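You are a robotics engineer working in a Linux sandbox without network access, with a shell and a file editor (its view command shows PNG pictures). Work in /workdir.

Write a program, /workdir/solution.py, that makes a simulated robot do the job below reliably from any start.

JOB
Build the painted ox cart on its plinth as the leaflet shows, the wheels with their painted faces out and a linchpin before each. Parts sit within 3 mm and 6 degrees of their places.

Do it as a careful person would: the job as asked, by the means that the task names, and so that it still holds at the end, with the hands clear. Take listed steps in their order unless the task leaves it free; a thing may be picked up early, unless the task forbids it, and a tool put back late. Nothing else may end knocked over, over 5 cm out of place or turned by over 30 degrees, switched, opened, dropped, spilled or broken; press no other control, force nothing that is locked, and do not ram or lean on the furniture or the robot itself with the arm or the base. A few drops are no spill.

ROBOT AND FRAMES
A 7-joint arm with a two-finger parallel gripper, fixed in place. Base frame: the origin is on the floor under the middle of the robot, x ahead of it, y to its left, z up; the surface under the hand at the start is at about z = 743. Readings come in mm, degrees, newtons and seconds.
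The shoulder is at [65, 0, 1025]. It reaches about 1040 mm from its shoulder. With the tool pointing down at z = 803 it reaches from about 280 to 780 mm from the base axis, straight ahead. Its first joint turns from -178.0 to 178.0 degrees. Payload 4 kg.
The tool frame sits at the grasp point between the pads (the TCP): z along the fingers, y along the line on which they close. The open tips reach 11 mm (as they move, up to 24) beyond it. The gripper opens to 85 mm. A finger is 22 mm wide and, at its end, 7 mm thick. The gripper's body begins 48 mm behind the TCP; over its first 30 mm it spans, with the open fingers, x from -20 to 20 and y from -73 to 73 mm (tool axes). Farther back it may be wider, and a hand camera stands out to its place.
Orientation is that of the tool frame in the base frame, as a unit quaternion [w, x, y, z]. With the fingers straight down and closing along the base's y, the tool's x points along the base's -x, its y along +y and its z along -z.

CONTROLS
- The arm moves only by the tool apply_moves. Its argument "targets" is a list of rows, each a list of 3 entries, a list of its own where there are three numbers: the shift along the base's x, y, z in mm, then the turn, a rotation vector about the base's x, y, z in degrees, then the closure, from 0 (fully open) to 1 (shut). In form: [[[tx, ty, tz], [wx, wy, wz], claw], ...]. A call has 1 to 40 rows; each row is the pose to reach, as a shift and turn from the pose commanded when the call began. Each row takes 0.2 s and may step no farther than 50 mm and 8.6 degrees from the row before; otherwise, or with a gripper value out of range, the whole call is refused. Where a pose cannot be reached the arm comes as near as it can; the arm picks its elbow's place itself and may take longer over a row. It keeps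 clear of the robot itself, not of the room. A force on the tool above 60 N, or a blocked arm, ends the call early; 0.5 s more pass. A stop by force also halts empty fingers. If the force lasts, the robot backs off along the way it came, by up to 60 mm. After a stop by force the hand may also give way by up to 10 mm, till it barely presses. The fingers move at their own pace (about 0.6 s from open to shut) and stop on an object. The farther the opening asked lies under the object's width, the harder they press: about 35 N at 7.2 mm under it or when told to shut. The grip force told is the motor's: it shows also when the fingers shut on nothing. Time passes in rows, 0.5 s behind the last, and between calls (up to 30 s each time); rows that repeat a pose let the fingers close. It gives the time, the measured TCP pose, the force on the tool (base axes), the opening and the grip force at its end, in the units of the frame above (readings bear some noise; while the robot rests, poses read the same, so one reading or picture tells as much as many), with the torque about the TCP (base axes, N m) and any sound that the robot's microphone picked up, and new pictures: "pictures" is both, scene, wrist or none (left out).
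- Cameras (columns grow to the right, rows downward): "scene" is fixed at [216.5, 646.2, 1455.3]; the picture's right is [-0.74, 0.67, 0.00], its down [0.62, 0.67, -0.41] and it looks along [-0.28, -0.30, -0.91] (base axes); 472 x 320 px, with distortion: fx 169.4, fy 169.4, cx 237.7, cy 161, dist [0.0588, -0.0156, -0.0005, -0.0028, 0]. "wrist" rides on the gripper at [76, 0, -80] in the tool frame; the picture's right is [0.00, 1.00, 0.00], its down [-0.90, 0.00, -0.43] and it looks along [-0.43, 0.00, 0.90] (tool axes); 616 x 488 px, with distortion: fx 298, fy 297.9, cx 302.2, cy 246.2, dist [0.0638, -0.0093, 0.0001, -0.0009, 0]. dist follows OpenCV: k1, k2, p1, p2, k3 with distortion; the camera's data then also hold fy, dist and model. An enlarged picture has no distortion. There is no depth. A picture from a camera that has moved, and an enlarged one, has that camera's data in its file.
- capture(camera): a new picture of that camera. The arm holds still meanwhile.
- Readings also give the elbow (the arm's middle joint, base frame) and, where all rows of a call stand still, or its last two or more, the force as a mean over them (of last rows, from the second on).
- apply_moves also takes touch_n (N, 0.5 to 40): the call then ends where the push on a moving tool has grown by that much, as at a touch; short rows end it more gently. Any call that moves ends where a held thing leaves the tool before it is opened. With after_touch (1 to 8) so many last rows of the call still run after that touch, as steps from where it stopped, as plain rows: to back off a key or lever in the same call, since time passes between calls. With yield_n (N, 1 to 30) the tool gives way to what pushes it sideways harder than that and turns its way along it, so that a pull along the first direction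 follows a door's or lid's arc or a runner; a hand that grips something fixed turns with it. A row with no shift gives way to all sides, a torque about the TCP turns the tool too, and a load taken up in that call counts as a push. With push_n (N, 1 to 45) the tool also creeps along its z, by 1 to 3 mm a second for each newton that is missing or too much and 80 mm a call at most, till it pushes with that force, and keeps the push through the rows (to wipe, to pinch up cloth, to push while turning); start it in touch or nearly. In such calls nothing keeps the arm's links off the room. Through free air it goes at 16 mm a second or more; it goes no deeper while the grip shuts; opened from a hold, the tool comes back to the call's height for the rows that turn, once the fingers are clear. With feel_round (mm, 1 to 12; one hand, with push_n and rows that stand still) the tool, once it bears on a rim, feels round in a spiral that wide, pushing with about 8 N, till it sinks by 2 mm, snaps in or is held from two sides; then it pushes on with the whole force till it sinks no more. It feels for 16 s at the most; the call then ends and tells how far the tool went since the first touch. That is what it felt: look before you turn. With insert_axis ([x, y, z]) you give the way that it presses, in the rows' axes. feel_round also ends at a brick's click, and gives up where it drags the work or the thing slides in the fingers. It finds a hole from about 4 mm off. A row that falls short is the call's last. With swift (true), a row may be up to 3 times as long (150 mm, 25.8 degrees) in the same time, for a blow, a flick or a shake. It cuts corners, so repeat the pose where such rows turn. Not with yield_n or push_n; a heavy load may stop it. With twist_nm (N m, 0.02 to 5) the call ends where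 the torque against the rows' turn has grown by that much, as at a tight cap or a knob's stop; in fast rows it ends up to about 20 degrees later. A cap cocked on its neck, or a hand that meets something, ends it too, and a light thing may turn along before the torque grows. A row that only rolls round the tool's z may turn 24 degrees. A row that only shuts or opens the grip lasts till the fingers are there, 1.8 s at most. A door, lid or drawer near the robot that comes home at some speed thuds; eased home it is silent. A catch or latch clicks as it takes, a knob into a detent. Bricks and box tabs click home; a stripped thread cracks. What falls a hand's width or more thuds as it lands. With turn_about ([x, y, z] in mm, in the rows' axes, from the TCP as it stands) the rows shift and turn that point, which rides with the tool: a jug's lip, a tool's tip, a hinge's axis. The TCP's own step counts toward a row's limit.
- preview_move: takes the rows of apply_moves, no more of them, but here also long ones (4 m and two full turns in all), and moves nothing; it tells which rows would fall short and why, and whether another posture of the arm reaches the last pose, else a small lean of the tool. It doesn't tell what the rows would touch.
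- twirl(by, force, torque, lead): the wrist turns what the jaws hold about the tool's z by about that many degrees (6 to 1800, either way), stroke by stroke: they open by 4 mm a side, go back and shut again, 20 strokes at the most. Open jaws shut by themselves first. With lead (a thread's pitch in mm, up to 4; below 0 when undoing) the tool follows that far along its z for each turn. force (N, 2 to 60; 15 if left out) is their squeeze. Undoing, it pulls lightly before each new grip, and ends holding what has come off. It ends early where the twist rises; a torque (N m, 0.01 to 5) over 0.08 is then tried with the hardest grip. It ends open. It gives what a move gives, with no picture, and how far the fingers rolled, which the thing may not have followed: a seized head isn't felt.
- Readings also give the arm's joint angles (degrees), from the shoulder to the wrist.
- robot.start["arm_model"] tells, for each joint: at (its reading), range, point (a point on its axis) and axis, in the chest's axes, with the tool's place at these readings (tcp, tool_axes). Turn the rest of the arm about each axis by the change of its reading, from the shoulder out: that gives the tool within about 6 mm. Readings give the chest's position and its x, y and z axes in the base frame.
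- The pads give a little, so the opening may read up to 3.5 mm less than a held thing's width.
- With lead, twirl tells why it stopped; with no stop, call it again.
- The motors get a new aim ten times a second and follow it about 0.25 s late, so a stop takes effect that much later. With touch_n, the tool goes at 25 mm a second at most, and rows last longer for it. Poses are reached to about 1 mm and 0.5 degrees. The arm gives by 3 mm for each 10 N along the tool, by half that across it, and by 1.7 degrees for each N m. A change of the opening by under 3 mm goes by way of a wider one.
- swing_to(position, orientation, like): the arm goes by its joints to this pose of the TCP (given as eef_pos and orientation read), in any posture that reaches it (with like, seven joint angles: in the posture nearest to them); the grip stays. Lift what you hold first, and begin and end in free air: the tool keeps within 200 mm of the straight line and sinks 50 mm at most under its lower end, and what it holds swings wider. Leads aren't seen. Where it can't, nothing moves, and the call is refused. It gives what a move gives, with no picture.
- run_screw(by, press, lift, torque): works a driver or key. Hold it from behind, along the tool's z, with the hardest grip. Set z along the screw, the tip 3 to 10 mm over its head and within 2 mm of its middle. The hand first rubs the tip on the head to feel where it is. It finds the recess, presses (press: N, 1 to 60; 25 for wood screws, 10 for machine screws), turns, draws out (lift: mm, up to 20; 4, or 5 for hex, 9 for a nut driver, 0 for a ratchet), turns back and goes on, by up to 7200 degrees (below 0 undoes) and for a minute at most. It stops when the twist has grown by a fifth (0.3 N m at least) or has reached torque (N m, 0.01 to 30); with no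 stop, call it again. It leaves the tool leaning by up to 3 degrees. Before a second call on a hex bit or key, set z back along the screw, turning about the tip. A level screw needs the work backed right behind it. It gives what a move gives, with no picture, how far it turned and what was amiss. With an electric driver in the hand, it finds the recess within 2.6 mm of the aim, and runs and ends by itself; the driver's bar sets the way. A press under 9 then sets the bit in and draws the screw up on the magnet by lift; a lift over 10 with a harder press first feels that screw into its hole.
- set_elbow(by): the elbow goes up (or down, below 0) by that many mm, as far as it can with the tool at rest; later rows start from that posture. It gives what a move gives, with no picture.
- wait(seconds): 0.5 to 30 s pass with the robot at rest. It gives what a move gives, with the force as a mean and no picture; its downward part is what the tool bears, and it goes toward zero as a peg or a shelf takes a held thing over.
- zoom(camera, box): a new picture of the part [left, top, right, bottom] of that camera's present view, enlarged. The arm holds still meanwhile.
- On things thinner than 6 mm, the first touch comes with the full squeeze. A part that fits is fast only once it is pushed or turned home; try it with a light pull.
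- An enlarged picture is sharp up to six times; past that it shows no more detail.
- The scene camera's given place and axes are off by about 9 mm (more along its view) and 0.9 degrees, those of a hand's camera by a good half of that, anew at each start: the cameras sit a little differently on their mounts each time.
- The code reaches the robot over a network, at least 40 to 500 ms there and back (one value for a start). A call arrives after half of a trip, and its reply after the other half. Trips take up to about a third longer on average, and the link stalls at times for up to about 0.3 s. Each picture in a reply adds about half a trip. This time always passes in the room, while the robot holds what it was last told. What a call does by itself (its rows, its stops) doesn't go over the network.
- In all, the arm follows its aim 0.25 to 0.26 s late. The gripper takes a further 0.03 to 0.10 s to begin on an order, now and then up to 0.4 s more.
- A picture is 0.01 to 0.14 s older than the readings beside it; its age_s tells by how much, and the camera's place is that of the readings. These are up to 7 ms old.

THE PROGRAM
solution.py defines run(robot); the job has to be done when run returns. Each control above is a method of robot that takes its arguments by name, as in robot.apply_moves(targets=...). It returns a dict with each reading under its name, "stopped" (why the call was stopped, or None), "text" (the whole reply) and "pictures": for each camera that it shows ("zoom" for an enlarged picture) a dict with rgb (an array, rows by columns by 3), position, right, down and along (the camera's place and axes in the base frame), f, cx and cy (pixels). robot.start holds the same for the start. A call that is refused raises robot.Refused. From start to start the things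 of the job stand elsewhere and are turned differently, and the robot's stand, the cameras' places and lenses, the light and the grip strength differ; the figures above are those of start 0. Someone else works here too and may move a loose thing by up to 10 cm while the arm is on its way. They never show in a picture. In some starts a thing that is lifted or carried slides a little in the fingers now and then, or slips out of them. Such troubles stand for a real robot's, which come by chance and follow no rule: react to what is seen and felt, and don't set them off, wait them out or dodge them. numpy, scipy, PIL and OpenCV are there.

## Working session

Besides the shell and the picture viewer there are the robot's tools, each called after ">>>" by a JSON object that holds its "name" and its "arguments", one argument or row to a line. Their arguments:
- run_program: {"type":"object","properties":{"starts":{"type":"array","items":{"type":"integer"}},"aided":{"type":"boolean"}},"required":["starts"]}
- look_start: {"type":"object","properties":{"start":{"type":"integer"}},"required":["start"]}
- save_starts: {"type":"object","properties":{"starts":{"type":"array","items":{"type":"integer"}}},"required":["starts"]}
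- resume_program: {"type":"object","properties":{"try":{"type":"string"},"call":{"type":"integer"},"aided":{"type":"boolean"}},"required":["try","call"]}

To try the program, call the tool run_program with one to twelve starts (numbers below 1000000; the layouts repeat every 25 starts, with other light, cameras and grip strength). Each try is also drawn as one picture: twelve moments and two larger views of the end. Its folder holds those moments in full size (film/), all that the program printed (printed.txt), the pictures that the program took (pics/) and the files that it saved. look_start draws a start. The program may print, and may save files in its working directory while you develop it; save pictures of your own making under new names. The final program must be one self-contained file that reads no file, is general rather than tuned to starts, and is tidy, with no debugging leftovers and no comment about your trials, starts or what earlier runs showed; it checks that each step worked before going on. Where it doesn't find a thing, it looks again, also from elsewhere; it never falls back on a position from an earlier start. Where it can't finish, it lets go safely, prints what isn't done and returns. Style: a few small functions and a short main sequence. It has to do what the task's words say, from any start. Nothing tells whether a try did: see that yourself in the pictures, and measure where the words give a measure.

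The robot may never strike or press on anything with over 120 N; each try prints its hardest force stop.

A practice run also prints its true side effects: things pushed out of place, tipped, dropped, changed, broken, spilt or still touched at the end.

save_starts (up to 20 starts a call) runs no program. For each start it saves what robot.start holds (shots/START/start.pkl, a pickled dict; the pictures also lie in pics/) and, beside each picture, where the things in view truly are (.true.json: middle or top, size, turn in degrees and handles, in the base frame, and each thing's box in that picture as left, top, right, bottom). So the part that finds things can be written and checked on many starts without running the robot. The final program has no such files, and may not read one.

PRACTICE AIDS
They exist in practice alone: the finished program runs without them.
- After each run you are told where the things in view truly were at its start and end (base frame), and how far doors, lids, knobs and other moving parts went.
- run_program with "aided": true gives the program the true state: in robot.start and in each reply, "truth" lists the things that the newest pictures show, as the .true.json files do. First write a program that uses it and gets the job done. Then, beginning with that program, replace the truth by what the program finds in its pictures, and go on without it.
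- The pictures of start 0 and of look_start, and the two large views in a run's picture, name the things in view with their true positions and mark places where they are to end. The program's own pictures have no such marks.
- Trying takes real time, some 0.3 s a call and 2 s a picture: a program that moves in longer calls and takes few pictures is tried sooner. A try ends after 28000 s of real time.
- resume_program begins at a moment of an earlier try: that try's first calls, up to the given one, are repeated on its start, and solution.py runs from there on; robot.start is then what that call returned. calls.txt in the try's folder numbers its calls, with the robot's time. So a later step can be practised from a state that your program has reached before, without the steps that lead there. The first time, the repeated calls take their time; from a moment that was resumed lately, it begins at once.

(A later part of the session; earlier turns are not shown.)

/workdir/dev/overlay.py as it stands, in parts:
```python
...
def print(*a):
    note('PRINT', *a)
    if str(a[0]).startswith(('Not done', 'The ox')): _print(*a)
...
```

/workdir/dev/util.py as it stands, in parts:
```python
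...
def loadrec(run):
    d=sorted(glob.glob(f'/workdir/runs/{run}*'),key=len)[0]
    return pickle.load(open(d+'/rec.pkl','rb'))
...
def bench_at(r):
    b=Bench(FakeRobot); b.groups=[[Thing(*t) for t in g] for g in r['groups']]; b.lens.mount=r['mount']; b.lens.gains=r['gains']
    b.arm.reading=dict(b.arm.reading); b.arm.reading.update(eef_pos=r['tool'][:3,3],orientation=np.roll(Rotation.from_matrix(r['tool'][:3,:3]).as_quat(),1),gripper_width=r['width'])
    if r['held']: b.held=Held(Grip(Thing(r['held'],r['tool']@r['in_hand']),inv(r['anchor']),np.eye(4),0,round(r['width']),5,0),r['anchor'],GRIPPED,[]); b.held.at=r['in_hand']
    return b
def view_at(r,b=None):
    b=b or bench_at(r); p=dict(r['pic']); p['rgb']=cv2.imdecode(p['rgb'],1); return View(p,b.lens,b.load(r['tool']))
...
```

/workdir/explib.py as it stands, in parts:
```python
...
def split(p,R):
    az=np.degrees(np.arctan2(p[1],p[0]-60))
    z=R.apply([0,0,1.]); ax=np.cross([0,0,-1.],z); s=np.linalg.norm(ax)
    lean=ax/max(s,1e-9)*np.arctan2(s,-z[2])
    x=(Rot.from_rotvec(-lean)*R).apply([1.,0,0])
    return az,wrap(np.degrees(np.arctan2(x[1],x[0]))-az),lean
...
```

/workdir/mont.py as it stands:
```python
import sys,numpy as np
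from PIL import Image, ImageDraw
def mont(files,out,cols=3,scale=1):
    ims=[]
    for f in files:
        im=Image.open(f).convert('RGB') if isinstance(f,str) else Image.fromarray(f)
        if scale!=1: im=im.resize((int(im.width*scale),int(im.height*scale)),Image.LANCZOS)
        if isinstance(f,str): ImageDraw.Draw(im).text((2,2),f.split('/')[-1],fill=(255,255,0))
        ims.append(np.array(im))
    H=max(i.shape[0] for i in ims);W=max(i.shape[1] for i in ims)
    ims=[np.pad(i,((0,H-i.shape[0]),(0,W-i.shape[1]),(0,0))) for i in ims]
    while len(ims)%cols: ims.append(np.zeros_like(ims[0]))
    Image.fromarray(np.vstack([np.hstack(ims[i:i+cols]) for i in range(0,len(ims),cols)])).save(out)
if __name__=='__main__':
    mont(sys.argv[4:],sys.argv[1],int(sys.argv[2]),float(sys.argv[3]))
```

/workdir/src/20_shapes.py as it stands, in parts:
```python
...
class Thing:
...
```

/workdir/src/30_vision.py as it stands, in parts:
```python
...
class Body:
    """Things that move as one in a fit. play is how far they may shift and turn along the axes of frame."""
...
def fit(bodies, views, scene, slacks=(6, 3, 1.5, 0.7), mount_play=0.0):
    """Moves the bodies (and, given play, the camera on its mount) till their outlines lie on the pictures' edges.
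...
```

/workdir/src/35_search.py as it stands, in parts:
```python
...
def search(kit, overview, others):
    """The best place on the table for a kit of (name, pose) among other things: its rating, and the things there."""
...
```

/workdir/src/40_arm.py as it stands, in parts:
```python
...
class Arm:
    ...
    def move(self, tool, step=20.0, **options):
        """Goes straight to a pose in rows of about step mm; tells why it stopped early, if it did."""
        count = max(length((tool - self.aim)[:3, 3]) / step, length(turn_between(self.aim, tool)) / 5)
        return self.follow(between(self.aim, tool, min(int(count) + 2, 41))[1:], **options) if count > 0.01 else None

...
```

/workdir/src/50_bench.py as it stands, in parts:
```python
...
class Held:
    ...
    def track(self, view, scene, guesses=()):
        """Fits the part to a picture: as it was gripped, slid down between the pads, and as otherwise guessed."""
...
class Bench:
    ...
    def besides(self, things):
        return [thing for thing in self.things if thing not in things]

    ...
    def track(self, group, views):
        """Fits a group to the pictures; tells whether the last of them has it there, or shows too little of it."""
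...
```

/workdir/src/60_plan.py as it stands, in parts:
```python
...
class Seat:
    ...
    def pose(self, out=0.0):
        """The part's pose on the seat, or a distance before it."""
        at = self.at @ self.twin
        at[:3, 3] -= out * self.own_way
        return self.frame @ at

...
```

```bash
cd /workdir/dev; export OMP_NUM_THREADS=1; cat > rk.py <<'E'
from util import *
import re,warnings; warnings.simplefilter('ignore')
def rock(b,V):
    out=[]
    for start in (0,-3):
        parts=[Thing(t.name,t.pose) for t in b.cart]
        body=Body(parts[1:],[1,.5,0,3,0,.7],parts[0].pose@pose(0,10,66.8)); body.move(np.r_[0,0,0,start,0,0.])
        q=fit([body],V,b.besides(b.cart)+parts,(4,2,1)); out.append((round(float(q),2),round(float(body.moved[3]),1)))
    return out
for run in sys.argv[1:]:
    R=loadrec(run); n=0; line=[]; t=time.time(); last=None
    for l in open(f'../runs/{run}/log.txt'):
        m=re.search(r' look (\d+)',l)
        if m: n=int(m[1])
        if ' confirm ' in l and re.search('stake|board',l) and n!=last and R[n-1]['doubted']:
            last=n; b=bench_at(R[n-1]); V=[]
            for r in R[n-3:n]:
                bb=bench_at(r); bb.lens=b.lens; V.append(view_at(r,bb))
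            b.track(b.cart,V[:]); o=rock(b,V); line.append('%s %s/%s'%(l.split()[-1][0],max(o)[1],min(o)[1]))
    print(run,' | '.join(line),round(time.time()-t),flush=True)
E
(python rk.py 027_start20{0,1,2,3,4,5} > ../tmp/rk1.txt &  python rk.py 027_start20{6,7,8,9} 027_start21{0,1} > ../tmp/rk2.txt; wait); cat ../tmp/rk1.txt ../tmp/rk2.txt
```

```text
027_start200 s -0.1/-0.1 | s 0.0/0.0 | s -0.1/-0.1 | s 0.0/0.0 | b -0.1/-0.1 | b -0.0/-0.0 | b 0.0/0.0 | b 0.0/0.0 | b 0.0/0.0 29
027_start201 s 0.2/0.2 | s 0.1/0.1 | s 0.1/0.1 | s -0.0/-0.0 | b 0.0/0.0 | b -0.0/-0.0 | b -0.8/-0.8 | b 0.0/0.0 | b 0.0/0.0 34
027_start202 s 0.1/0.1 | s 0.1/0.1 | s -0.1/-0.1 | s -0.0/-0.0 | b 0.1/0.1 | b -0.1/-0.2 | b -1.0/-1.0 | b 0.0/0.0 23
027_start203 s -0.0/-0.0 | s -1.4/-1.4 | s -0.1/-0.1 | s 0.1/0.1 | b 0.0/-0.0 | b -0.1/-0.1 | b 0.1/0.1 | b 0.1/0.1 | b 0.1/0.1 35
027_start204 s 0.2/0.2 | s -0.0/-0.0 | s -0.0/-0.0 | s 0.0/0.0 | b 0.1/0.1 | b 0.0/0.0 | b 0.1/0.1 | b -0.0/-0.0 | b -0.1/-0.1 34
027_start205 s -0.2/-0.2 | s -0.2/-0.2 | s -0.4/-0.4 | s -0.0/-0.0 | b -0.1/-0.1 | b 0.0/0.0 | b -0.2/-0.2 | b -0.3/-0.3 | b -0.1/-0.1 23
027_start206 s 0.1/0.1 | s 0.1/0.1 | s 0.1/0.1 | s 0.0/0.0 | b -0.0/-0.0 | b -0.1/-0.1 | b 0.0/0.0 | b -0.1/-0.0 | b 0.1/0.1 | b 0.1/0.1 32
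027_start207 s -0.1/-0.1 | s 0.1/0.1 | s -0.0/-0.0 | s -0.1/-0.1 | b -0.0/-0.0 | b -0.0/-0.0 | b 0.1/0.1 | b -0.0/-0.0 | b 0.1/0.1 34
027_start208 s 0.1/0.1 | s 0.0/0.0 | s 0.0/0.0 | s 0.0/0.0 | b -0.2/-0.2 | b -0.0/-0.0 | b 0.2/0.2 | b 0.1/0.1 26
027_start209 s 0.2/0.2 | s -0.4/-0.4 | s -2.2/-2.0 | s -2.5/-2.5 | s -1.6/-1.2 | s -1.6/-1.8 | s 0.4/0.4 | s -0.1/-0.1 | s -0.1/-0.1 | b 0.3/0.3 | b 0.1/0.1 | b 0.2/0.2 | b -0.0/-0.0 36
027_start210 s 0.1/0.1 | s 0.1/0.1 | s 0.1/0.1 | s 0.2/0.2 | b 0.1/0.1 | b 0.0/0.0 | b 0.1/0.1 | b 0.1/0.1 27
027_start211 s -0.0/-0.0 | s -0.2/-0.2 | s 0.0/0.0 | s -0.4/-0.4 | b -0.1/-0.1 | b -0.1/-0.1 | b -0.2/-0.2 | b -0.2/-0.2 | b -0.0/-0.0 29
```

```bash
cd /workdir; md5sum solution.py old/final_030.py; wc -l solution.py src/*; cat src/70_build*
```

```text
f479e329917decf7e55f05722e93015d  solution.py
f479e329917decf7e55f05722e93015d  old/final_030.py
  2016 solution.py
    79 src/10_geom.py
   214 src/20_shapes.py
   199 src/30_vision.py
   130 src/35_search.py
   175 src/37_locate.py
   122 src/40_arm.py
   352 src/50_bench.py
   415 src/60_plan.py
   336 src/70_build.py
  4038 total
# ---------------------------------------------------------------- moving a part

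def let_go(bench, opening, door, top):
    """Opens the fingers, slides them off through a door and rises over a height."""
    arm = bench.arm
    arm.grip(opening)
    arm.probe(motion(door) @ arm.aim, 4, 8)
    arm.go(*bench.way_up(arm.aim, top + 30))


def feel_for_floor(arm, grip):
    """Sets the open fingers so that their tips, which reach farther as they shut, just meet the floor under a part."""
    growth = (tip_reach(grip.width) - tip_reach(grip.opening)) * -grip.tool[2, 2]
    touched = arm.probe(raised(grip.tool, -growth - 6), step=1, force=2.5)
    arm.go(raised(arm.aim, growth) if touched else raised(grip.tool, -1.5))


def grasp(bench, grip):
    """Comes down on a part, looking at it on the way, and shuts the fingers on it."""
    arm, part, views = bench.arm, grip.part, []
    top = highest([part])
    arm.grip(grip.opening)
    bench.travel(bench.overhead(motion(grip.door) @ grip.tool, bench.ceiling))
    bench.watch(part, views)
    bench.check_around(part, views[-1])
    arm.go(*bench.way_up(motion(grip.door) @ grip.tool, top + 8)[::-1])
    bench.watch(part, views)
    before = motion(grip.door) @ grip.tool
    arm.go(raised(before, max(arm.aim[2, 3] - before[2, 3] - 3, 0)))
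    if not (arm.probe(before) or arm.probe(grip.tool)) or length((grip.tool - arm.pose)[:3, 3]) < 2.5:
        if grip.bite < 4.5:
            feel_for_floor(arm, grip)
        arm.grip(0)
        if -4 < arm.width - grip.width < 6:
            return
    bench.doubt(bench.cart[0] if part in bench.cart else part)
    let_go(bench, grip.opening, grip.door, top)
    raise Setback(f"the fingers did not get hold of the {part.name}")


def stroke(bench, part, start, door, shift, pressing):
    """Shifts a part with the shut fingers: they push it from behind, or press on it and draw it along."""
    arm, before = bench.arm, motion(door) @ start
    note("stroke", part.name, start, door, shift, pressing)
    arm.grip(0)
    bench.travel(bench.overhead(before, bench.ceiling))
    arm.go(bench.way_up(before, bench.ceiling)[0], raised(before, max(highest([part]) - lowest(bench.load(before)), 0)))
    touched = arm.probe(before, force=2) or arm.probe(raised(start, -7 * pressing), 1.5, 2)
    if not pressing:
        arm.go(raised(arm.aim, touched * 1.5))
        arm.probe(motion(shift) @ arm.aim, 5, 6)
    elif touched:
        arm.move(motion(shift) @ arm.aim, 3, push_n=3, insert_axis=[0, 0, -1])
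    part.pose = motion((arm.pose - start)[:3, 3] * [1, 1, 0]) @ part.pose
    bench.doubt(part)
    arm.move(motion([0, 0, 2] - 3 * unit(shift)) @ arm.aim)
    let_go(bench, 0, door, highest([part]))


def is_hung(part, seat):
    """Tells whether a part that goes home sideways has begun to do so."""
    gap, _ = seat.offset(part.pose)
    return abs(seat.way[2]) < 0.5 and gap < seat.depth and seat.holds(part, gap, 12)


def fetch(bench, grip, targets):
    """Takes a part in the fingers and, unless it hangs on its way to the first target already, lifts it."""
    arm, part = bench.arm, grip.part
    grasp(bench, grip)
    anchor = motion(put(inv(arm.pose) @ grip.tool, [0, 0, 0]) * [1, 0, 1]) @ inv(grip.hold)
    tip = turn_between(anchor, inv(arm.pose) @ part.pose)
    bench.take_out(part)
    bench.held = Held(grip, anchor, SKEWED if length(tip) > 2 else GRIPPED, targets)
    if not is_hung(part, targets[0]):
        arm.go(motion(grip.lift) @ arm.aim, step=4)
        if length(tip) > 2:
            arm.go(*bench.way_up(arm.aim, TABLE + 50))
            bench.held.track(bench.look(), bench.things, [np.r_[0, 0, 0, tip * share] for share in (0.5, 1)])


def line_up(bench, seat, out, aside=(0, 0, 0)):
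    """Brings the held part to a distance before its seat; backs off a little if it touches something on the way."""
    arm, in_hand = bench.arm, bench.held.at
    tool = motion(aside) @ seat.pose(out) @ inv(in_hand)
    if length(turn_between(arm.pose, tool)) < 0.6:
        tool = arm.shifted_to(tool, put(in_hand, seat.leads[0]))
    if arm.probe(tool, force=5):
        arm.go(motion(-3 * seat.way) @ arm.aim)


def carry(bench, seat):
    """Brings the held part before a seat, looking at both on the way."""
    arm, held, views = bench.arm, bench.held, []
    top = highest(bench.group_of(seat.host)) if seat.host else TABLE + 30
    near = seat.pose(seat.depth + 12) @ inv(held.at)
    aside = near[:3, 1] * [1, 1, 0] * np.sign(near[:3, 1] @ (arm.shoulder - near[:3, 3])) * 70
    stands = [bench.overhead(motion(aside * share) @ near, top + 25) for share in (1, -1, 0)]
    bench.travel(next((stand for stand in stands if bench.is_clear([stand], 10)), stands[-1]))
    bench.watch(seat.host, views)
    arm.go(*bench.way_up(seat.pose(seat.depth + 12) @ inv(held.at), top + 20)[::-1])
    for out in (12, 5):
        line_up(bench, seat, seat.depth + out)
        bench.watch(seat.host, views)


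def insert(bench, seat):
    """Feeds the held part home. Where it catches, the hand looks, then feels for the way in or lines it up again."""
    arm, held, aside = bench.arm, bench.held, np.zeros(3)

    def feed(out, **options):
        return arm.probe(motion((seat.offset(bench.held_pose)[0] - out) * seat.way) @ arm.aim, **options)

    def look():
        bench.watch(seat.host, [])
        return seat.offset(bench.held_pose)

    for _ in range(7):
        line_up(bench, seat, np.clip(seat.offset(bench.held_pose)[0], 0, seat.depth + 0.5) + 2.5, aside)
        touched = feed(-9, step=1.3, force=3)
        gap, miss = caught_at, caught_miss = seat.offset(bench.held_pose)
        if gap > seat.near or not touched:
            caught_at, _ = gap, miss = look()
            if touched and gap > seat.depth + 10:
                break
            if touched and gap > seat.near and length(miss - caught_miss) < 1.5:
                arm.feel_for_hole(seat.way)
                gap, miss = look()
        note("gap", caught_at, gap, inv(seat.pose()) @ bench.held_pose, held.slid, touched)
        if touched and gap < seat.near and length(miss) < 3.5:
            return
        if length(miss) >= 3.5 and gap < seat.depth:
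            feed(seat.depth + 3, force=15)
        aside = -miss * (gap < caught_at - 2 and length(miss) < 3)
    feed(seat.depth + 15, force=15)
    if seat.host:
        bench.doubt(bench.group_of(seat.host)[0])
    raise Setback(f"the {held.part.name} does not go home")


def is_seated(bench, part, seat, views):
    """Fits a part to the pictures, from the seat and from its last pose; tells whether they show it on the seat."""
    found = []
    for start, handicap in ((seat.pose(), 0), (part.pose, 0.03)):
        part.pose = start
        found.append((fit([Body([part], SETTLING)], views, bench.things, (4, 2, 1)) - handicap, part.pose))
    quality, at = max(found, key=lambda entry: entry[0])
    part.pose = rolled_up(part.name, at)
    note("confirm", quality, inv(seat.pose()) @ at, part.name)
    return quality > 0.5 and seat.holds(part) and (part.name != "wheel" or faces_right(part, views, bench.things))


def confirm(bench, part, seat):
    """Looks at a doubted part from three sides, and clears the doubt if it is on the seat."""
    views = [bench.look(), *bench.close_views(part.middle, (50, -50), 0, 230)]
    if seat.host and not bench.track(bench.group_of(seat.host), views[:]):
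        bench.miss(bench.group_of(seat.host)[0])
    if is_seated(bench, part, seat, views):
        del bench.doubted[part]


def deliver(bench, targets):
    """Takes the held part to the best of the targets, sets it there and lets go."""
    held = bench.held
    choices = (choose_seat(bench, held.part.name, inv(at), held.width, targets) for at in (held.at, held.planned))
    _, seat, opening, door = next((choice for choice in choices if choice[1]), [None] * 4)
    if not seat:
        raise Setback(f"there is no place for the {held.part.name} as it is held")
    held.places.append(seat.pose())
    if not is_hung(Thing(held.part.name, bench.held_pose), seat):
        carry(bench, seat)
    insert(bench, seat)
    bench.release(bench.held_pose)
    let_go(bench, opening, door, highest([held.part]))
    confirm(bench, held.part, seat)


def set_down(bench):
    """Lowers the held part on a free spot of the table, however it is held, and lets go."""
    arm, held, spot = bench.arm, bench.held, bench.free_spot()
    tool = motion(turn=[0, 0, heading(spot - arm.shoulder) - heading(arm.aim[:3, 3] - arm.shoulder)]) @ arm.aim
    tool = motion(spot - put(tool @ held.at, held.part.shape.middle)) @ tool
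    bench.travel(raised(tool, bench.table.height + 40 - lowest(bench.load(tool))))
    arm.probe(raised(arm.aim, -65), step=2, force=3)
    bench.release(bench.held_pose)
    let_go(bench, min(held.width + 20, 85), -40 * arm.aim[:3, 2], highest([held.part]))


# ---------------------------------------------------------------- building

def slide_plinth(bench, shifts):
    """Slides the plinth by a post, the axle or the pole, by the first of the shifts that there is room for."""
    arm, cart = bench.arm, bench.cart
    others = [MAST, *bench.besides(cart)]
    ways = ((choose_grip(bench, cart[:3], limit=15, shift=shift), shift) for shift in shifts
            if all(clearance(Thing(thing.name, motion(shift * share) @ thing.pose), others) > 3
                   for thing in cart for share in (0.3, 0.65, 1)))
    grip, shift = next((way for way in ways if way[0]), (None, None))
    if not grip:
        return
    note("slide", grip.part.name, grip.tool, shift, bench.drawn)
    grasp(bench, grip)
    gripped_at = arm.pose
    arm.move(motion(shift + 3 * unit(shift)) @ arm.aim, step=4)
    shift = (arm.pose - gripped_at)[:3, 3] * [1, 1, 0]
    for thing in cart:
        thing.pose = motion(shift) @ thing.pose
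    bench.drawn += shift
    arm.move(arm.pose)
    let_go(bench, grip.opening, grip.door, highest(cart))
    bench.watch(cart[0], [])


def bring_into_reach(bench, name, seats):
    """Draws the plinth nearer if a seat is too far out."""
    if not within_reach(bench.arm, name, seats):
        inward = unit((bench.arm.shoulder - seats[0].pose()[:3, 3]) * [1, 1, 0])
        shifts = (put(pose(rz=turn), size * inward) for size in range(10, 200, 10) for turn in (0, 20, -20, 40, -40))
        slide_plinth(bench, (shift for shift in shifts if within_reach(bench.arm, name, seats, shift - 6 * inward)))


def put_back(bench):
    """Slides a plinth that was drawn into reach back to near its old place."""
    if length(bench.drawn) > 30:
        bench.clear_doubts()
        slide_plinth(bench, [-bench.drawn * share for share in np.arange(1, 0, -0.1)])


def plan(bench, parts, seats):
    """A grip on one of the parts (or None), and where that may be taken: to the seats, or to a rest for a new grip."""
    if grip := choose_grip(bench, parts, seats, 10.5):
        return grip, seats
    targets = seats + detours_for(bench, parts[0].name, seats)
    return choose_grip(bench, parts, targets), targets


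def take_up(bench, name, seats):
    """Fetches a loose part, one that has strayed first. If no grip is found or grips fail, it is shifted first."""
    parts = bench.strayed(name)[:1] or bench.loose(name)
    grip, targets = plan(bench, parts, seats)
    if (not grip or len(bench.fumbles) > 1) and (way := choose_stroke(bench, parts[0])):
        bench.fumbles.clear()
        stroke(bench, parts[0], *way)
    elif grip:
        note("plan", name, grip.cost, grip.tool, "lean", lean_of(grip.tool), grip.width, grip.opening, grip.slant, len(targets) - len(seats))
        bench.fumbles.append(grip.tool)
        fetch(bench, grip, targets)
        bench.fumbles.clear()
    else:
        bench.doubt(parts[0])
        raise Setback(f"there is no grip on the {name}")


def work_on(bench, step):
    """Takes a step of the leaflet one stage further."""
    name, seats = STEPS[step][0], seats_for(bench, *STEPS[step])
    if not bench.held:
        bring_into_reach(bench, name, seats)
        take_up(bench, name, seats)
    elif bench.held.setbacks < 4:
        deliver(bench, bench.held.targets if bench.held.setbacks < 2 else detours_for(bench, name, seats))
    else:
        set_down(bench)


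def undone(bench):
    return [step for step in range(len(STEPS)) if step not in bench.mounted.values()]


def advance(bench):
    """Finds what is not known, then works on the next step; of like ones, the farthest comes first.

    A step is done once a part has been seen on its seat.
    """
    if not bench.table:
        bench.survey()
    bench.clear_doubts()
    name = STEPS[undone(bench)[0]][0]
    seats = {step: seats_for(bench, *STEPS[step])[0] for step in undone(bench) if STEPS[step][0] == name}
    for step, part in itertools.product(seats, bench.loose(name)):
        if seats[step].holds(part):
            return bench.mount(part, step, seats[step].frame @ seats[step].at)
    work_on(bench, max(seats, key=lambda step: length(seats[step].pose()[:3, 3] - bench.arm.shoulder)))


def attempt(bench, action):
    """Does an action and takes note of a setback. A part that was lost is sought under the hand first."""
    try:
        action(bench)
    except (Setback, bench.arm.robot.Refused) as setback:
        print(f"Setback: {setback}.")
        if bench.held and (isinstance(setback, Slip) or bench.arm.width < 1.2):
            fallen = Thing(bench.held.part.name, bench.held_pose)
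            note("DROPPED", fallen.name, fallen.pose)
            bench.release(raised(fallen.pose, bench.table.height - lowest([fallen])))
        elif bench.held:
            bench.held.setbacks += 1


def build(bench):
    """Goes on till every step is done, or many attempts in a row have brought no new one."""
    most = idle = 0
    while undone(bench) and idle < 24:
        attempt(bench, advance)
        most, idle = max(most, len(bench.mounted)), 0 if len(bench.mounted) > most else idle + 1


def inspect(bench):
    """Looks at the finished cart from all round; a part that is not seen on its seat is looked at from near."""
    views = bench.close_views(put(bench.cart[0].pose, [0, -40, 110]), (90, 30, -30, -90), 0, 290)
    if not (views and bench.track(bench.cart, views[:])):
        bench.miss(bench.cart[0])
    for part, step in list(bench.mounted.items()):
        seat = seats_for(bench, *STEPS[step])[0]
        if step >= UNCOVERED and not is_seated(bench, part, seat, views):
            part.pose = seat.pose()
            bench.doubt(part)
            confirm(bench, part, seat)


def retire(bench):
    """Sets down what is still held, and lifts the hand clear of everything."""
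    if bench.held:
        set_down(bench)
    bench.arm.go(*bench.way_up(bench.arm.aim, bench.ceiling + 80))


def run(robot):
    bench = Bench(robot)
    build(bench)
    if not undone(bench):
        attempt(bench, inspect)
        build(bench)
    for action in (put_back, put_back, retire):
        attempt(bench, action)
    missing = [STEPS[step][0] for step in undone(bench)]
    print(f"Not done: {', '.join(missing)}." if missing else "The ox cart is built.")
```

```bash
cd /workdir; cat src/50_bench*; cat src/60_plan*
```

```text
# ---------------------------------------------------------------- the bench

TABLE = 743.5
CAMERA = pose_of([77, 0, -82], np.c_[[0, 1, 0], [-0.9023, 0, -0.431], [-0.431, 0, 0.9023]])
MAST = Thing("mast", pose())

# How far things may shift and turn in a fit.
SLIDING = [5, 5, 0, 0, 0, 3]
SEATED = [0.5, 0.5, 0, 0, 0, 0.7]
SETTLING = [1.5, 1.5, 1.5, 1, 1, 2]
GRIPPED = [0.8, 0.4, 0.8, 0.7, 3, 0.7]
SKEWED = [3, 1.5, 3, 4, 4, 1.5]


def aimed(point, yaw, pitch, distance):
    """The tool's pose that has the camera look at a point from a distance."""
    camera = facing_down(yaw, pitch) @ CAMERA
    camera[:3, 3] = point - distance * camera[:3, 2]
    return camera @ inv(CAMERA)


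class Held:
    """A part in the fingers: where it sat in the tool's frame when they shut, and how it has slid since."""

    def __init__(self, grip, anchor, play, targets):
        self.part, self.width, self.planned = grip.part, grip.width, inv(grip.hold)
        self.anchor, self.play, self.at, self.slid = anchor, np.array(play), anchor, np.zeros(6)
        self.targets, self.places, self.setbacks = targets, [grip.part.pose], 0

    def track(self, view, scene, guesses=()):
        """Fits the part to a picture: as it was gripped, slid down between the pads, and as otherwise guessed."""
        tool, rider = view.riders[0].pose, view.riders[1]
        downward = tool @ pose(z=tip_reach(self.width) - 6, ry=heading(-tool[2, [2, 0]]))
        sideways, _, down, _, pivot, _ = np.eye(6)

        def attempt(slid, handicap, loose=6):
            rider.pose = tool @ self.anchor
            body = Body([rider], self.play + loose * down, downward)
            body.move(slid)
            quality = fit([body], [view], scene, (4, 2, 1, 0.7))
            return quality - handicap - max(-body.moved[2] - 1, 0) / 15, body.moved, inv(tool) @ rider.pose

        results = [attempt(self.slid * (1 - down), 0.03 * (self.slid[2] > 3), 0)]
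        results += [attempt(guess, 0.02) for guess in (self.slid, *guesses)]
        results += [attempt(self.slid + by * down, 0.04 + by / 200) for by in (5, 10, 15, 21)]
        if max(quality for quality, *_ in results) < 0.5:
            jolts = [7 * sideways, 12 * pivot, 24 * pivot]
            results += [attempt(self.slid + side * jolt, 0.2) for jolt in jolts for side in (1, -1)]
        quality, slid, at = max(results, key=lambda result: result[0])
        if quality > 0.3:
            self.slid, self.at = slid, at
        rider.pose = tool @ self.at


class Bench:
    """What is known of the things: they stand in groups that slide as one. The plinth's group is the cart."""

    def __init__(self, robot):
        self.arm, self.lens, self.rng = Arm(robot), Lens(), np.random.default_rng(0)
        self.table, self.groups = None, []
        self.held, self.doubted, self.mounted, self.drawn = None, {}, {}, np.zeros(3)
        self.strays, self.fumbles = set(), []  # Parts that have left their places; the latest grips that failed.

    @property
    def things(self):
        return [thing for group in self.groups for thing in group]

    @property
    def cart(self):
        return next(group for group in self.groups if group[0].name == "plinth")

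    @property
    def held_pose(self):
        return self.arm.pose @ self.held.at

    def group_of(self, thing):
        return next(group for group in self.groups if thing in group)

    def besides(self, things):
        return [thing for thing in self.things if thing not in things]

    def loose(self, name):
        return [thing for thing in self.besides(self.cart) if thing.name == name]

    def strayed(self, name):
        return [part for part in self.loose(name) if part in self.strays]

    def take_out(self, part):
        self.mounted.pop(part, None)
        self.groups = [[thing for thing in group if thing is not part] for group in self.groups if group != [part]]

    def mount(self, part, step, at):
        """Counts a part to the cart, and a step as done."""
        self.take_out(part)
        self.cart.append(part)
        self.mounted[part], part.pose = step, at

    def doubt(self, thing, places=()):
        """Notes that a thing has to be found again; a part may have left its group, perhaps for one of the places."""
        if thing.name in PARTS:
            self.take_out(thing)
            self.groups.append([thing])
            self.strays.add(thing)
        self.doubted[thing] = list(places)

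    def release(self, at):
        """Notes that the held part has left the hand, perhaps for this pose."""
        held, self.held = self.held, None
        held.part.pose = at
        self.doubt(held.part, held.places)

    def free_spot(self):
        """A spot on the table at a handy distance that is far from the things and from the table's edge."""
        spots = self.table.spots
        taken = np.vstack([put(thing.pose, thing.shape.sparse)[:, :2] for thing in [MAST, *self.things]])
        room = np.minimum(cKDTree(taken).query(spots[:, :2])[0], self.table.margin(spots))
        far = np.abs(length((spots - self.arm.shoulder)[:, :2]) - 520)
        return spots[np.argmax(np.minimum(room, 180) - far ** 2 / 600)]

    def load(self, tool):
        """The hand and what it holds, with the tool at a pose."""
        hand = Thing("hand", tool, hand_shape(max(round(self.arm.width), 0)))
        return [hand, Thing(self.held.part.name, tool @ self.held.at)] if self.held else [hand]

    def look(self):
        if self.held and self.arm.width < 1.2:
            raise Slip("the fingers are empty")
        return View(self.arm.robot.capture(camera="wrist")["pictures"]["wrist"], self.lens, self.load(self.arm.pose))

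    # Moving about.

    @property
    def ceiling(self):
        """A height over everything on the table but the leaflet."""
        things = [thing for thing in self.things if thing.name != "leaflet"]
        return (highest(things) if things else TABLE + 150) + (70 if self.doubted else 20)

    def overhead(self, tool, height):
        """The pose above this one where nothing of the load is under a height, moved into reach if need be."""
        tool = raised(tool, max(height - lowest(self.load(tool)), 0))
        outward = unit((tool[:3, 3] - self.arm.shoulder) * [1, 1, 0])
        shifted = (motion(outward * by) @ tool for size in range(0, 200, 10) for by in (-size, size))
        return next(filter(self.arm.reaches, shifted), tool)

    def way_up(self, tool, height):
        """Two poses that take the load over a height: straight up as far as the arm reaches, then the rest."""
        top = self.overhead(tool, height)
        straight = (raised(tool, by) for by in np.arange(top[2, 3] - tool[2, 3], 0, -10))
        return next(filter(self.arm.reaches, straight), tool), top

    def is_clear(self, tools, gap):
        return all(clearance(rider, [MAST, *self.things], gap) >= gap for tool in tools for rider in self.load(tool))

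    def travel(self, goal):
        """Goes to a pose over the tops of the things on the table."""
        arm, ceiling = self.arm, self.ceiling
        for extra in (0, 20, 45, 80, 130, 200, 290, 400):
            (bend, up), (drop, over) = self.way_up(arm.aim, ceiling + extra), self.way_up(goal, ceiling + extra)
            swept = [arm.tool_at(joints) for joints in np.linspace(arm.joints(up), arm.joints(over), 14)]
            if (min(lowest(self.load(tool)) for tool in swept) > ceiling - 5 and self.is_clear(swept[1:-1], 15)
                    and self.is_clear(between(bend, up, 4)[1:] + between(over, drop, 4) + between(drop, goal, 5), 2)):
                arm.go(bend, up)
                arm.swing(over)
                return arm.go(drop, goal)
        raise Setback("there is no clear way for the hand")

    def views_from(self, tools):
        views = []
        if not self.held and self.arm.closure:
            self.arm.go(*self.way_up(self.arm.aim, self.ceiling))
            self.arm.grip(85)
        for tool in filter(self.arm.reaches, tools):
            try:
                self.travel(tool)
                views.append(self.look())
            except Slip:
                raise
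            except Setback as setback:
                print(f"A view is left out: {setback}.")
        return views

    # Finding things.

    def wide_views(self, azimuths=(78, 50, 22, -6, -34), radius=560):
        spots = [put(pose(*self.arm.shoulder[:2], rz=azimuth), [radius, 0, TABLE]) for azimuth in azimuths]
        return self.views_from([aimed(spot, azimuth, 25.5, 490) for spot, azimuth in zip(spots, azimuths)])

    def close_views(self, point, yaws, pitch, distance):
        """Views of a point from some sides; the tool's pitch is changed where the arm would not reach."""
        azimuth, tools = heading(point - self.arm.shoulder), []
        for yaw in yaws:
            stances = (aimed(point, azimuth + yaw * share, pitch + more, distance)
                       for share, more in itertools.product((1, 0.6), (0, 15, -15, 30, -30, 45)))
            tools += itertools.islice(filter(self.arm.reaches, stances), 1)
        return self.views_from(tools)

    def telling_views(self, part):
        """Near views of a part from four quarters, in each from where the most of it shows."""
        points, normals, _ = part.shape.skin
        points, normals = put(part.pose, points + part.shape.middle), normals @ part.pose[:3, :3].T
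        azimuth, others, tools = heading(part.middle - self.arm.shoulder), self.besides([part]), []

        def shown(tool):
            eye = (tool @ CAMERA)[:3, 3]
            unhidden = cast(others, eye, unit(points - eye))[0] > length(points - eye) - 2
            return unhidden @ np.maximum((normals * unit(eye - points)).sum(1), 0)

        for yaws in np.arange(-150, 151, 20).reshape(4, 4):
            stances = (aimed(part.middle, azimuth + yaw, pitch, 250) for yaw in yaws for pitch in (-15, -5, 10, 25, 40))
            free = [tool for tool in stances if self.arm.reaches(tool) and self.is_clear([tool], 15)]
            tools += sorted(free, key=shown)[-1:]
        return self.views_from(tools)

    def find_kits(self, views):
        """Places every kit anew; gives the names of those that were not seen."""
        self.groups, missing = [], []
        for kits in (KITS, SMALL_KITS):
            overview = Overview(views, (420, 150), 700, TABLE, self.things)
            for kit in kits:
                rating, things = search(kit, overview, self.things)
                if rating > 0.25:
                    self.groups.append(things)
                elif kit[0][0] != "tin":
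                    missing.append(kit[0][0])
        return missing

    def calibrate(self, views, slacks):
        bodies = [Body(group, [5, 5, 1, 0, 0, 2]) for group in self.groups if group[0].name not in ("tin", "leaflet")]
        fit(bodies, views, self.things, slacks, mount_play=1.0)

    def survey(self):
        """Finds everything on the table, and learns how the camera sits on its mount."""
        views = self.wide_views()
        self.lens.balance(views)
        self.find_kits(views)
        if any(group[0].name == "plinth" for group in self.groups):
            point = self.cart[0].middle - [0, 0, 27]
            views += self.close_views(point, (90, 0, -90), 0, 270) + self.close_views(point, (-90,), 45, 280)
        self.calibrate(views, (14, 8, 4, 2, 1))
        if self.find_kits(views):
            views += self.wide_views((-20, 8, 36, 64, 88), 450)
            if missing := self.find_kits(views):
                raise Setback(f"these were not found: {', '.join(missing)}")
        self.calibrate(views, (3, 1.5, 1))
        self.table = Table(views, [group[0] for group in self.groups if group[0].name not in ("tin", "leaflet")])
        for group in self.groups:
            self.settle(group, views)

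    def settle(self, group, views):
        """Sets a group that was just found on the table's top, and a wheel in its rest the right way round."""
        sink = motion([0, 0, self.table.height - lowest(group)])
        for thing in group:
            thing.pose = sink @ thing.pose
        if group[-1].name == "wheel":
            self.check_faces(group[-1], views + self.close_views(group[-1].middle, (60, -60), -10, 280))

    def check_faces(self, wheel, views):
        if not faces_right(wheel, views, self.things):
            wheel.pose = wheel.pose @ pose(12, rz=180)

    def find_group(self, group):
        """Searches for a group round its last place, then on the whole table."""
        kit, others = [(thing.name, inv(group[0].pose) @ thing.pose) for thing in group], self.besides(group)
        around, rating = np.r_[group[0].middle[:2], self.table.height], 0
        if views := self.close_views(around, (0, 50), 20, 400):
            rating, found = search(kit, Overview(views, around, 280, around[2], others), others)
        if rating < 0.4:
            views += self.wide_views()
            rating, found = search(kit, Overview(views, (420, 150), 700, around[2], others), others)
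        if rating < 0.3:
            raise Setback(f"the {group[0].name} was not found")
        for thing, twin in zip(group, found):
            thing.pose = twin.pose
        self.settle(group, views)

    def find_part(self, part, places):
        """Searches for a part round its last place, then more widely and from lower down, and checks it from near."""
        around, known, views = np.r_[part.middle[:2], self.table.height + 30], self.besides([part]), []
        last = part.pose
        for enough, more_views in ((0.58, partial(self.close_views, around, (100, 35, -35, -100), -5, 330)),
                                   (0.48, self.wide_views),
                                   (0.36, partial(self.close_views, around, (45, 135, -135, -45), -25, 380))):
            views += more_views()
            rating, part.pose = locate(part.name, views, known, self.table, last, places) if views else (0, last)
            if rating > 0.3 and (near := self.telling_views(part)):
                rating, part.pose = locate(part.name, near, known, self.table, part.pose, places)
                if rating > enough:
                    return self.check_faces(part, near) if part.name == "wheel" else None
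            part.pose = last
        raise Setback(f"the {part.name} was not found")

    def clear_doubts(self):
        """Finds the doubted things again, the parts last."""
        for thing in sorted(self.doubted, key=lambda thing: thing.name in PARTS):
            print(f"Looking for the {thing.name}.")
            if thing.name in PARTS:
                self.find_part(thing, self.doubted[thing])
            else:
                self.find_group(self.group_of(thing))
            del self.doubted[thing]

    def trial_fit(self, group, view):
        """A body of copies of a group's things, fitted to a picture; if they fit badly, from farther off too."""
        trials = []
        for slacks in ((6, 3, 1.5, 0.7), (24, 12, 6, 3, 1.5, 0.7)):
            trials.append(Body([Thing(thing.name, thing.pose) for thing in group], np.multiply(SLIDING, slacks[0] / 6)))
< truncated lines 307-487 >
...by the way of door, and takes the part off by the shift lift.
    """

    def __init__(self, part, hold, slant, skew, width, bite, cost):
        self.part, self.hold, self.slant, self.skew = part, hold, slant, skew
        self.width, self.bite, self.cost = width, bite, cost
        self.opening = self.door = self.lift = None

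    @property
    def tool(self):
        return self.part.pose @ self.slant @ self.hold


def lean_of(tool):
    return np.degrees(np.arccos(np.clip(-tool[2, 2], -1, 1)))


def lean_cost(tool):
    return (lean_of(tool) / 25) ** 2 if lean_of(tool) < 97 else np.inf


def strain(arm, tool):
    """What a stretched arm and a far turn of the first joint cost at a pose."""
    joints = arm.joints(tool)
    return (max(35 - joints[3], 0) / 12) ** 2 + (max(joints[0] - 92, 0) / 6) ** 2


def doors(tool):
    """The shifts by which the hand may leave a pose before it rises, with their prices: upward, or backward."""
    upward = [(0, 25 * unit([0, 0, 1] - tool[2, 1] * tool[:3, 1]))] if abs(tool[2, 1]) < 0.6 else []
    return upward + [(by / 50, -by * tool[:3, 2]) for by in (30, 70, 130) if lean_of(tool) > 10]


def way_out(at, door):
    """Some poses on the way from a pose through a door and up."""
    return [motion(door * share + [0, 0, up]) @ at for share, up in ((0.5, 0), (1, 0), (1, 35), (1, 80), (1, 140))]


def room_at(tools, opening, part, things):
    """The least gap, up to 5, between the hand at these poses and the things; 0 if it touches the part or the table."""
    room = 5
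    for tool in tools:
        hand = Thing("hand", tool, hand_shape(opening))
        room = clearance(hand, [MAST, *things], room)
        if room < 1.2 or lowest([hand]) < TABLE or clearance(hand, [part], 0.5) < 0.5:
            return 0
    return room


def room_for(tool, width, part, things, skew=0):
    """What it costs that the hand is cramped round a part, with the best opening and door for it."""
    best, gaps, ways = (np.inf, 0, None), [(8, 0), (5, 0.3), (14, 0.6), (22, 1), (3, 1.5)], doors(tool)
    if clearance(Thing("hand", tool, hand_shape(width)), things, 1) < 0:
        return best
    if width == BORE_TO_RIM:
        part, gaps, ways = Thing(part.name, part.pose @ pose(6)), gaps[-1:], ways[-3:]
    for gap, price in gaps:
        opening = min(width + 2 * (gap + skew), 85)
        at_part = room_at([tool], opening, part, things) if price < best[0] else 0
        for toll, door in ways:
            if at_part and price + toll + (5 - at_part) ** 2 / 4 < best[0]:
                if room := min(at_part, room_at(way_out(tool, door), opening, part, things)):
                    best = min(best, (price + toll + (5 - room) ** 2 / 4, opening, door), key=lambda one: one[0])
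    return best


def lift_for(grip, things):
    """The price and the shift that take a gripped part off without running it into something."""
    part = Thing(grip.part.name, grip.part.pose @ grip.slant)
    least = clearance(part, things, 2) - 1.5
    lifts = [(toll, door + [0, 0, 3]) for toll, door in doors(grip.tool)]
    lifts.insert(int(abs(grip.tool[2, 1]) < 0.6), (0, np.array([0, 0, 28.0])))
    free = (lift for lift in lifts
            if all(clearance(Thing(part.name, at), things, 2) > least for at in way_out(part.pose, lift[1])))
    return next(free, (10, lifts[0][1]))


# Where a spot may lie on the pads, the better first: its distance from their middle line and from their tips.
BITES = np.array(sorted(itertools.product(range(-8, 9), np.arange(2.25, 8.1, 0.25)),
                        key=lambda at: -min(11 - abs(at[0]), at[1]) - (at[1] - abs(at[0])) / 100))


def pads_on(width, floors):
    """The tool's pose in a spot's frame, and how deep the pads bite, such that the finger tips clear the floors.

    Each floor is given as its normal and the spot's height over it.
    """
    fits = np.ones(len(BITES), bool)
    for (x, y, z), height in floors:
        fits &= height + BITES @ [x, z] - 11 * abs(x) - (width / 2 + 9) * abs(y) > 1.6
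    aside, bite = BITES[fits.argmax()]
    return motion([aside, 0, bite - tip_reach(width)]), min(11 - abs(aside), bite) * fits.any()


def grips_on(part, tilt):
    """The grips on a part as it lies, in which it is tipped by tilt as the pads close."""
    floor = lowest([part])
    for width, cost, frame, room in KINDS[part.name].spots:
        placed = part.pose @ frame
        pivot = np.r_[placed[:2, 3], floor if width < 6 else placed[2, 3]]
        tip = motion(turn=tilt * unit(np.cross([0, 0, 1], placed[:3, 1])), about=pivot)
        skew = round(length((tip @ placed - placed)[:3, 3]))
        for pitch in (-45, 45) if width == BORE_TO_RIM else range(-180, 180, 10):
            pitched = facing_down(0, pitch)
            spot = tip @ placed @ pitched
            if lean_of(spot) < 72 and skew < 18:
                back, bite = pads_on(width, [(spot[2, :3], spot[2, 3] - floor), (pitched[2, :3], room)])
                if bite:
                    yield Grip(part, frame @ pitched @ back, inv(part.pose) @ tip @ part.pose, skew, width, bite,
                               cost + lean_cost(spot) + (tilt / 3) ** 2 + max(4.5 - bite, 0) ** 2 / 4)


def choose_seat(bench, name, hold, width, seats, limit=np.inf):
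    """The cheapest of the seats for a part held so: its cost, the seat (or None), and the hand's opening and door."""
    arm, options, best = bench.arm, [], (limit, None, 0, None)
    for seat in seats:
        home = seat.pose() @ hold
        cost = seat.cost + lean_cost(home)
        if cost < limit and arm.reaches(home) and arm.reaches(seat.pose(seat.depth + 12) @ hold):
            options.append((cost + strain(arm, home), seat, home))
    for cost, seat, home in sorted(options, key=lambda option: option[0]):
        if cost < best[0]:
            price, opening, door = room_for(home, width, Thing(name, seat.pose()), bench.things)
            if cost + price < best[0] and arm.reaches(motion(door) @ home):
                best = (cost + price, seat, opening, door)
    return best


def is_like(a, b):
    return length((a - b)[:3, 3]) < 10 and length(turn_between(a, b)) < 25


def grip_cost(bench, grip, seats, limit, shift):
    """The whole cost of a grip, with that of the best seat for it if seats are given; inf if it is over the limit."""
    arm, others, cost = bench.arm, bench.besides([grip.part]), grip.cost
    onward = min(seat.cost + lean_cost(seat.pose() @ grip.hold) for seat in seats) if seats else 0
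    if cost + onward > limit - 0.01 or not all(map(arm.reaches, (grip.tool, raised(motion(shift) @ grip.tool, 25)))):
        return np.inf
    price, grip.opening, grip.door = room_for(grip.tool, grip.width, grip.part, others, grip.skew)
    cost += price + strain(arm, grip.tool) + 6 * sum(is_like(grip.tool, failed) for failed in bench.fumbles)
    if cost + onward >= limit:
        return np.inf
    price, grip.lift = lift_for(grip, others)
    if not seats:
        return cost + price
    onward, seat, *_ = choose_seat(bench, grip.part.name, grip.hold, grip.width, seats, limit - cost - price)
    return cost + price + onward if seat else np.inf


def choose_grip(bench, parts, seats=(), limit=np.inf, shift=(0, 0, 0)):
    """The cheapest grip on one of the parts that can shift it so, or bring it to one of the seats; or None."""
    best = None
    for tilt in sorted(range(-20, 21, 4), key=abs):
        if (tilt / 3) ** 2 < limit:
            for grip in sorted((grip for part in parts for grip in grips_on(part, tilt)), key=lambda grip: grip.cost):
                if grip.cost < limit and (cost := grip_cost(bench, grip, seats, limit, shift)) < limit:
                    best, limit, grip.cost = grip, cost, cost
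    return best


def within_reach(arm, name, seats, shift=(0, 0, 0)):
    """Tells whether a part, in its best grip, can be brought over one of the seats, were they shifted."""
    holds = [KINDS[name].spots[0][2] @ facing_down(0, pitch) @ pose(z=-16) for pitch in (0, 20, -20)]
    return any(arm.reaches(motion(shift) @ seat.pose(seat.depth + 20) @ hold) for seat in seats for hold in holds)


def standing(name, turn):
    """The pose of a part that is turned so and stands with its middle over the origin."""
    thing = Thing(name, turn)
    return motion(-np.r_[thing.middle[:2], lowest([thing])]) @ turn


def rests_for(bench, name):
    """Free places to set a part down and take a new grip, the better first: in its rack, or on the table.

    As a last resort, an axle or yoke that is upside down is let go aslant, so that it falls on its side.
    """
    on_end = [at @ turn @ standing(name, pose(ry=90)) for _, at in BOARD_SLOTS for turn in turns(180)]
    slots = {"board rack": [at for _, at in BOARD_SLOTS] + on_end if "board" in name else [],
             "stake rack": [at for other, at in STAKE_SOCKETS if other == name],
             "wheel rest": [turn @ WHEEL_IN_REST[1][1] for turn in turns(180) if name == "wheel"]}
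    rests = [Seat(rack, at, 18, 6) for rack in bench.things for at in slots.get(rack.name, ())]
    spots = motion(bench.free_spot()) @ np.array(turns(45))
    rests += [Seat(None, spot @ standing(name, lying), 0, 20) for lying in KINDS[name].lying for spot in spots]
    rests += [Seat(None, raised(spot @ standing(name, pose(rx=roll)), 8), 0, 20, cost=40)
              for roll in (130, -130) if name in ("axle", "yoke") for spot in spots]
    others = bench.besides(bench.strayed(name)[:1])
    return [rest for rest in rests if clearance(Thing(name, rest.pose(rest.depth + 8)), others) > 5]


def detours_for(bench, name, seats):
    """The rests, once for each of the part's twins, each with the cost of going on from there to one of the seats."""
    detours = []
    for rank, rest in enumerate(rests_for(bench, name)):
        grip = None if rest.cost else choose_grip(bench, [Thing(name, rest.pose())], seats, 24)
        cost = 5 + rest.cost + (grip.cost if grip else 40 + rank / 4)
        detours += [Seat(rest.host, rest.at, rest.depth, rest.near, twin=twin, cost=cost) for twin in KINDS[name].twins]
    return detours


# ---------------------------------------------------------------- shifting a part that cannot be gripped

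def bearings(bench, part, step):
    """Headings all round, first those that run along or across the things nearest to a part."""
    near = sorted(bench.besides([part]), key=lambda thing: clearance(part, [thing], 30))[:2]
    return [heading(thing.pose[:3, 0]) + turn for thing in near for turn in (0, 90, 180, 270)] + [*range(0, 360, step)]


def shifts_for(bench, part):
    """Shifts that a part is free to make, first those that give it the most room; ties are broken by chance.

    A part that is high up only gets a nudge, which may tip it, so its upper half alone counts.
    """
    others, high_up = [MAST, *bench.besides([part])], lowest([part]) > bench.table.height + 30
    own, *walls = (put(thing.pose, thing.shape.sparse) for thing in [part, *others])
    own, walls = (points[points[:, 2] > (part.middle[2] - 3) * high_up, :2] for points in (own, np.vstack(walls)))
    walls, least, found = cKDTree(walls), np.clip(clearance(part, others), -3, 1) - 1.5, []
    for yaw in bearings(bench, part, 15):
        chance, way, shift = bench.rng.random(), put(pose(rz=yaw), [1, 0, 0]), None
        for size in [14] if high_up else range(6, 160, 6):
            if not high_up and clearance(Thing(part.name, motion(size * way) @ part.pose), others, 1) < least:
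                break
            if high_up or size in (18, 42, 72, 108, 156):
                room = np.sqrt(np.minimum(walls.query(own + size * way[:2])[0], 45)).mean()
                to_edge = bench.table.margin(own + size * way[:2]).min()
                found.append((room - size / 250 - max(30 - to_edge, 0) / 15 + 0.2 * chance, size * way))
    return [shift for _, shift in sorted(found, key=lambda entry: -entry[0])]


def finger_tips(at, yaw, pitch):
    """The tool's pose that has the lowest edge of the shut fingers at a pose."""
    return at @ facing_down(yaw, pitch) @ pose(11 * np.sign(pitch), 0, -tip_reach(0))


def presses_on(part, yaws):
    """Poses of the shut fingers on the level top of a part, first the upright ones near its middle."""
    points, normals, _ = part.shape.skin
    top = put(part.pose, points[normals @ part.pose[2, :3] > 0.97] + part.shape.middle)
    spots = top[[length((top - part.middle)[:, :2]).argmin(), *spread_out(top, 14)]] if len(top) else []
    presses = [(length((spot - part.middle)[:2]) / 4 + abs(pitch) / 3, finger_tips(motion(spot), yaw, pitch))
               for spot in spots for yaw in yaws for pitch in (0, 30, -30, 55, -55)]
    return [press for _, press in sorted(presses, key=lambda entry: entry[0])]


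def pushes_on(part, shift, rng):
    """Poses of the shut fingers just behind a part that is to be shifted, first upright ones at its middle."""
    frame, pushes = pose(*part.middle[:2], lowest([part]), rz=heading(shift)), []
    x, y, z = put(inv(frame) @ part.pose, part.shape.points).T
    stances = [*itertools.product((90, 270), (0, 20, -20, 40, -40)), (0, 0), (180, 0), (0, -25), (180, 25)]
    for aside, height in itertools.product(range(-56, 57, 8), (1.5, 8, 14, 20, 35, 50)):
        if (met := (np.abs(y - aside) < 5) & (z > height + 2.5)).any():
            cost, spot = abs(aside) / 8 + 2 * rng.random(), frame @ motion([x[met].min(), aside, height])
            pushes += [(cost + abs(pitch) / 10 + back / 5, spot @ motion([-back, 0, 0]), yaw, pitch)
                       for back in (12, 18) for yaw, pitch in stances]
    return (finger_tips(*push[1:]) for push in sorted(pushes, key=lambda entry: entry[0]))


def choose_stroke(bench, part):
    """How the shut fingers can shift a part: their first pose, the door to it, the shift, and if they press on it."""
    others = [MAST, *bench.besides([part])]

    def has_room(tools, things=others):
        return all(bench.arm.reaches(tool) and clearance(Thing("hand", tool, hand_shape(0)), things, 2) > 0.8
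                   for tool in tools)

    def ways_in(starts, count):
        things = [part, *others]
        found = ((start, door) for start in starts if has_room([start], things)
                 for _, door in doors(start)[:2] if has_room(way_out(start, door)[:4], things))
        return itertools.islice(found, count)

    presses = list(ways_in((raised(press, 1.5) for press in presses_on(part, bearings(bench, part, 30))), 100))
    for shift in shifts_for(bench, part)[:30]:
        for pressing, ways in ((False, ways_in(pushes_on(part, shift, bench.rng), 40)), (True, presses)):
            for start, door in ways:
                end = motion(shift + 8 * unit(shift)) @ start
                if has_room(between(end, start, int(length(shift) / 12) + 3) + way_out(end, door)[:3]):
                    return start, door, (end - start)[:3, 3], pressing
    return None
```

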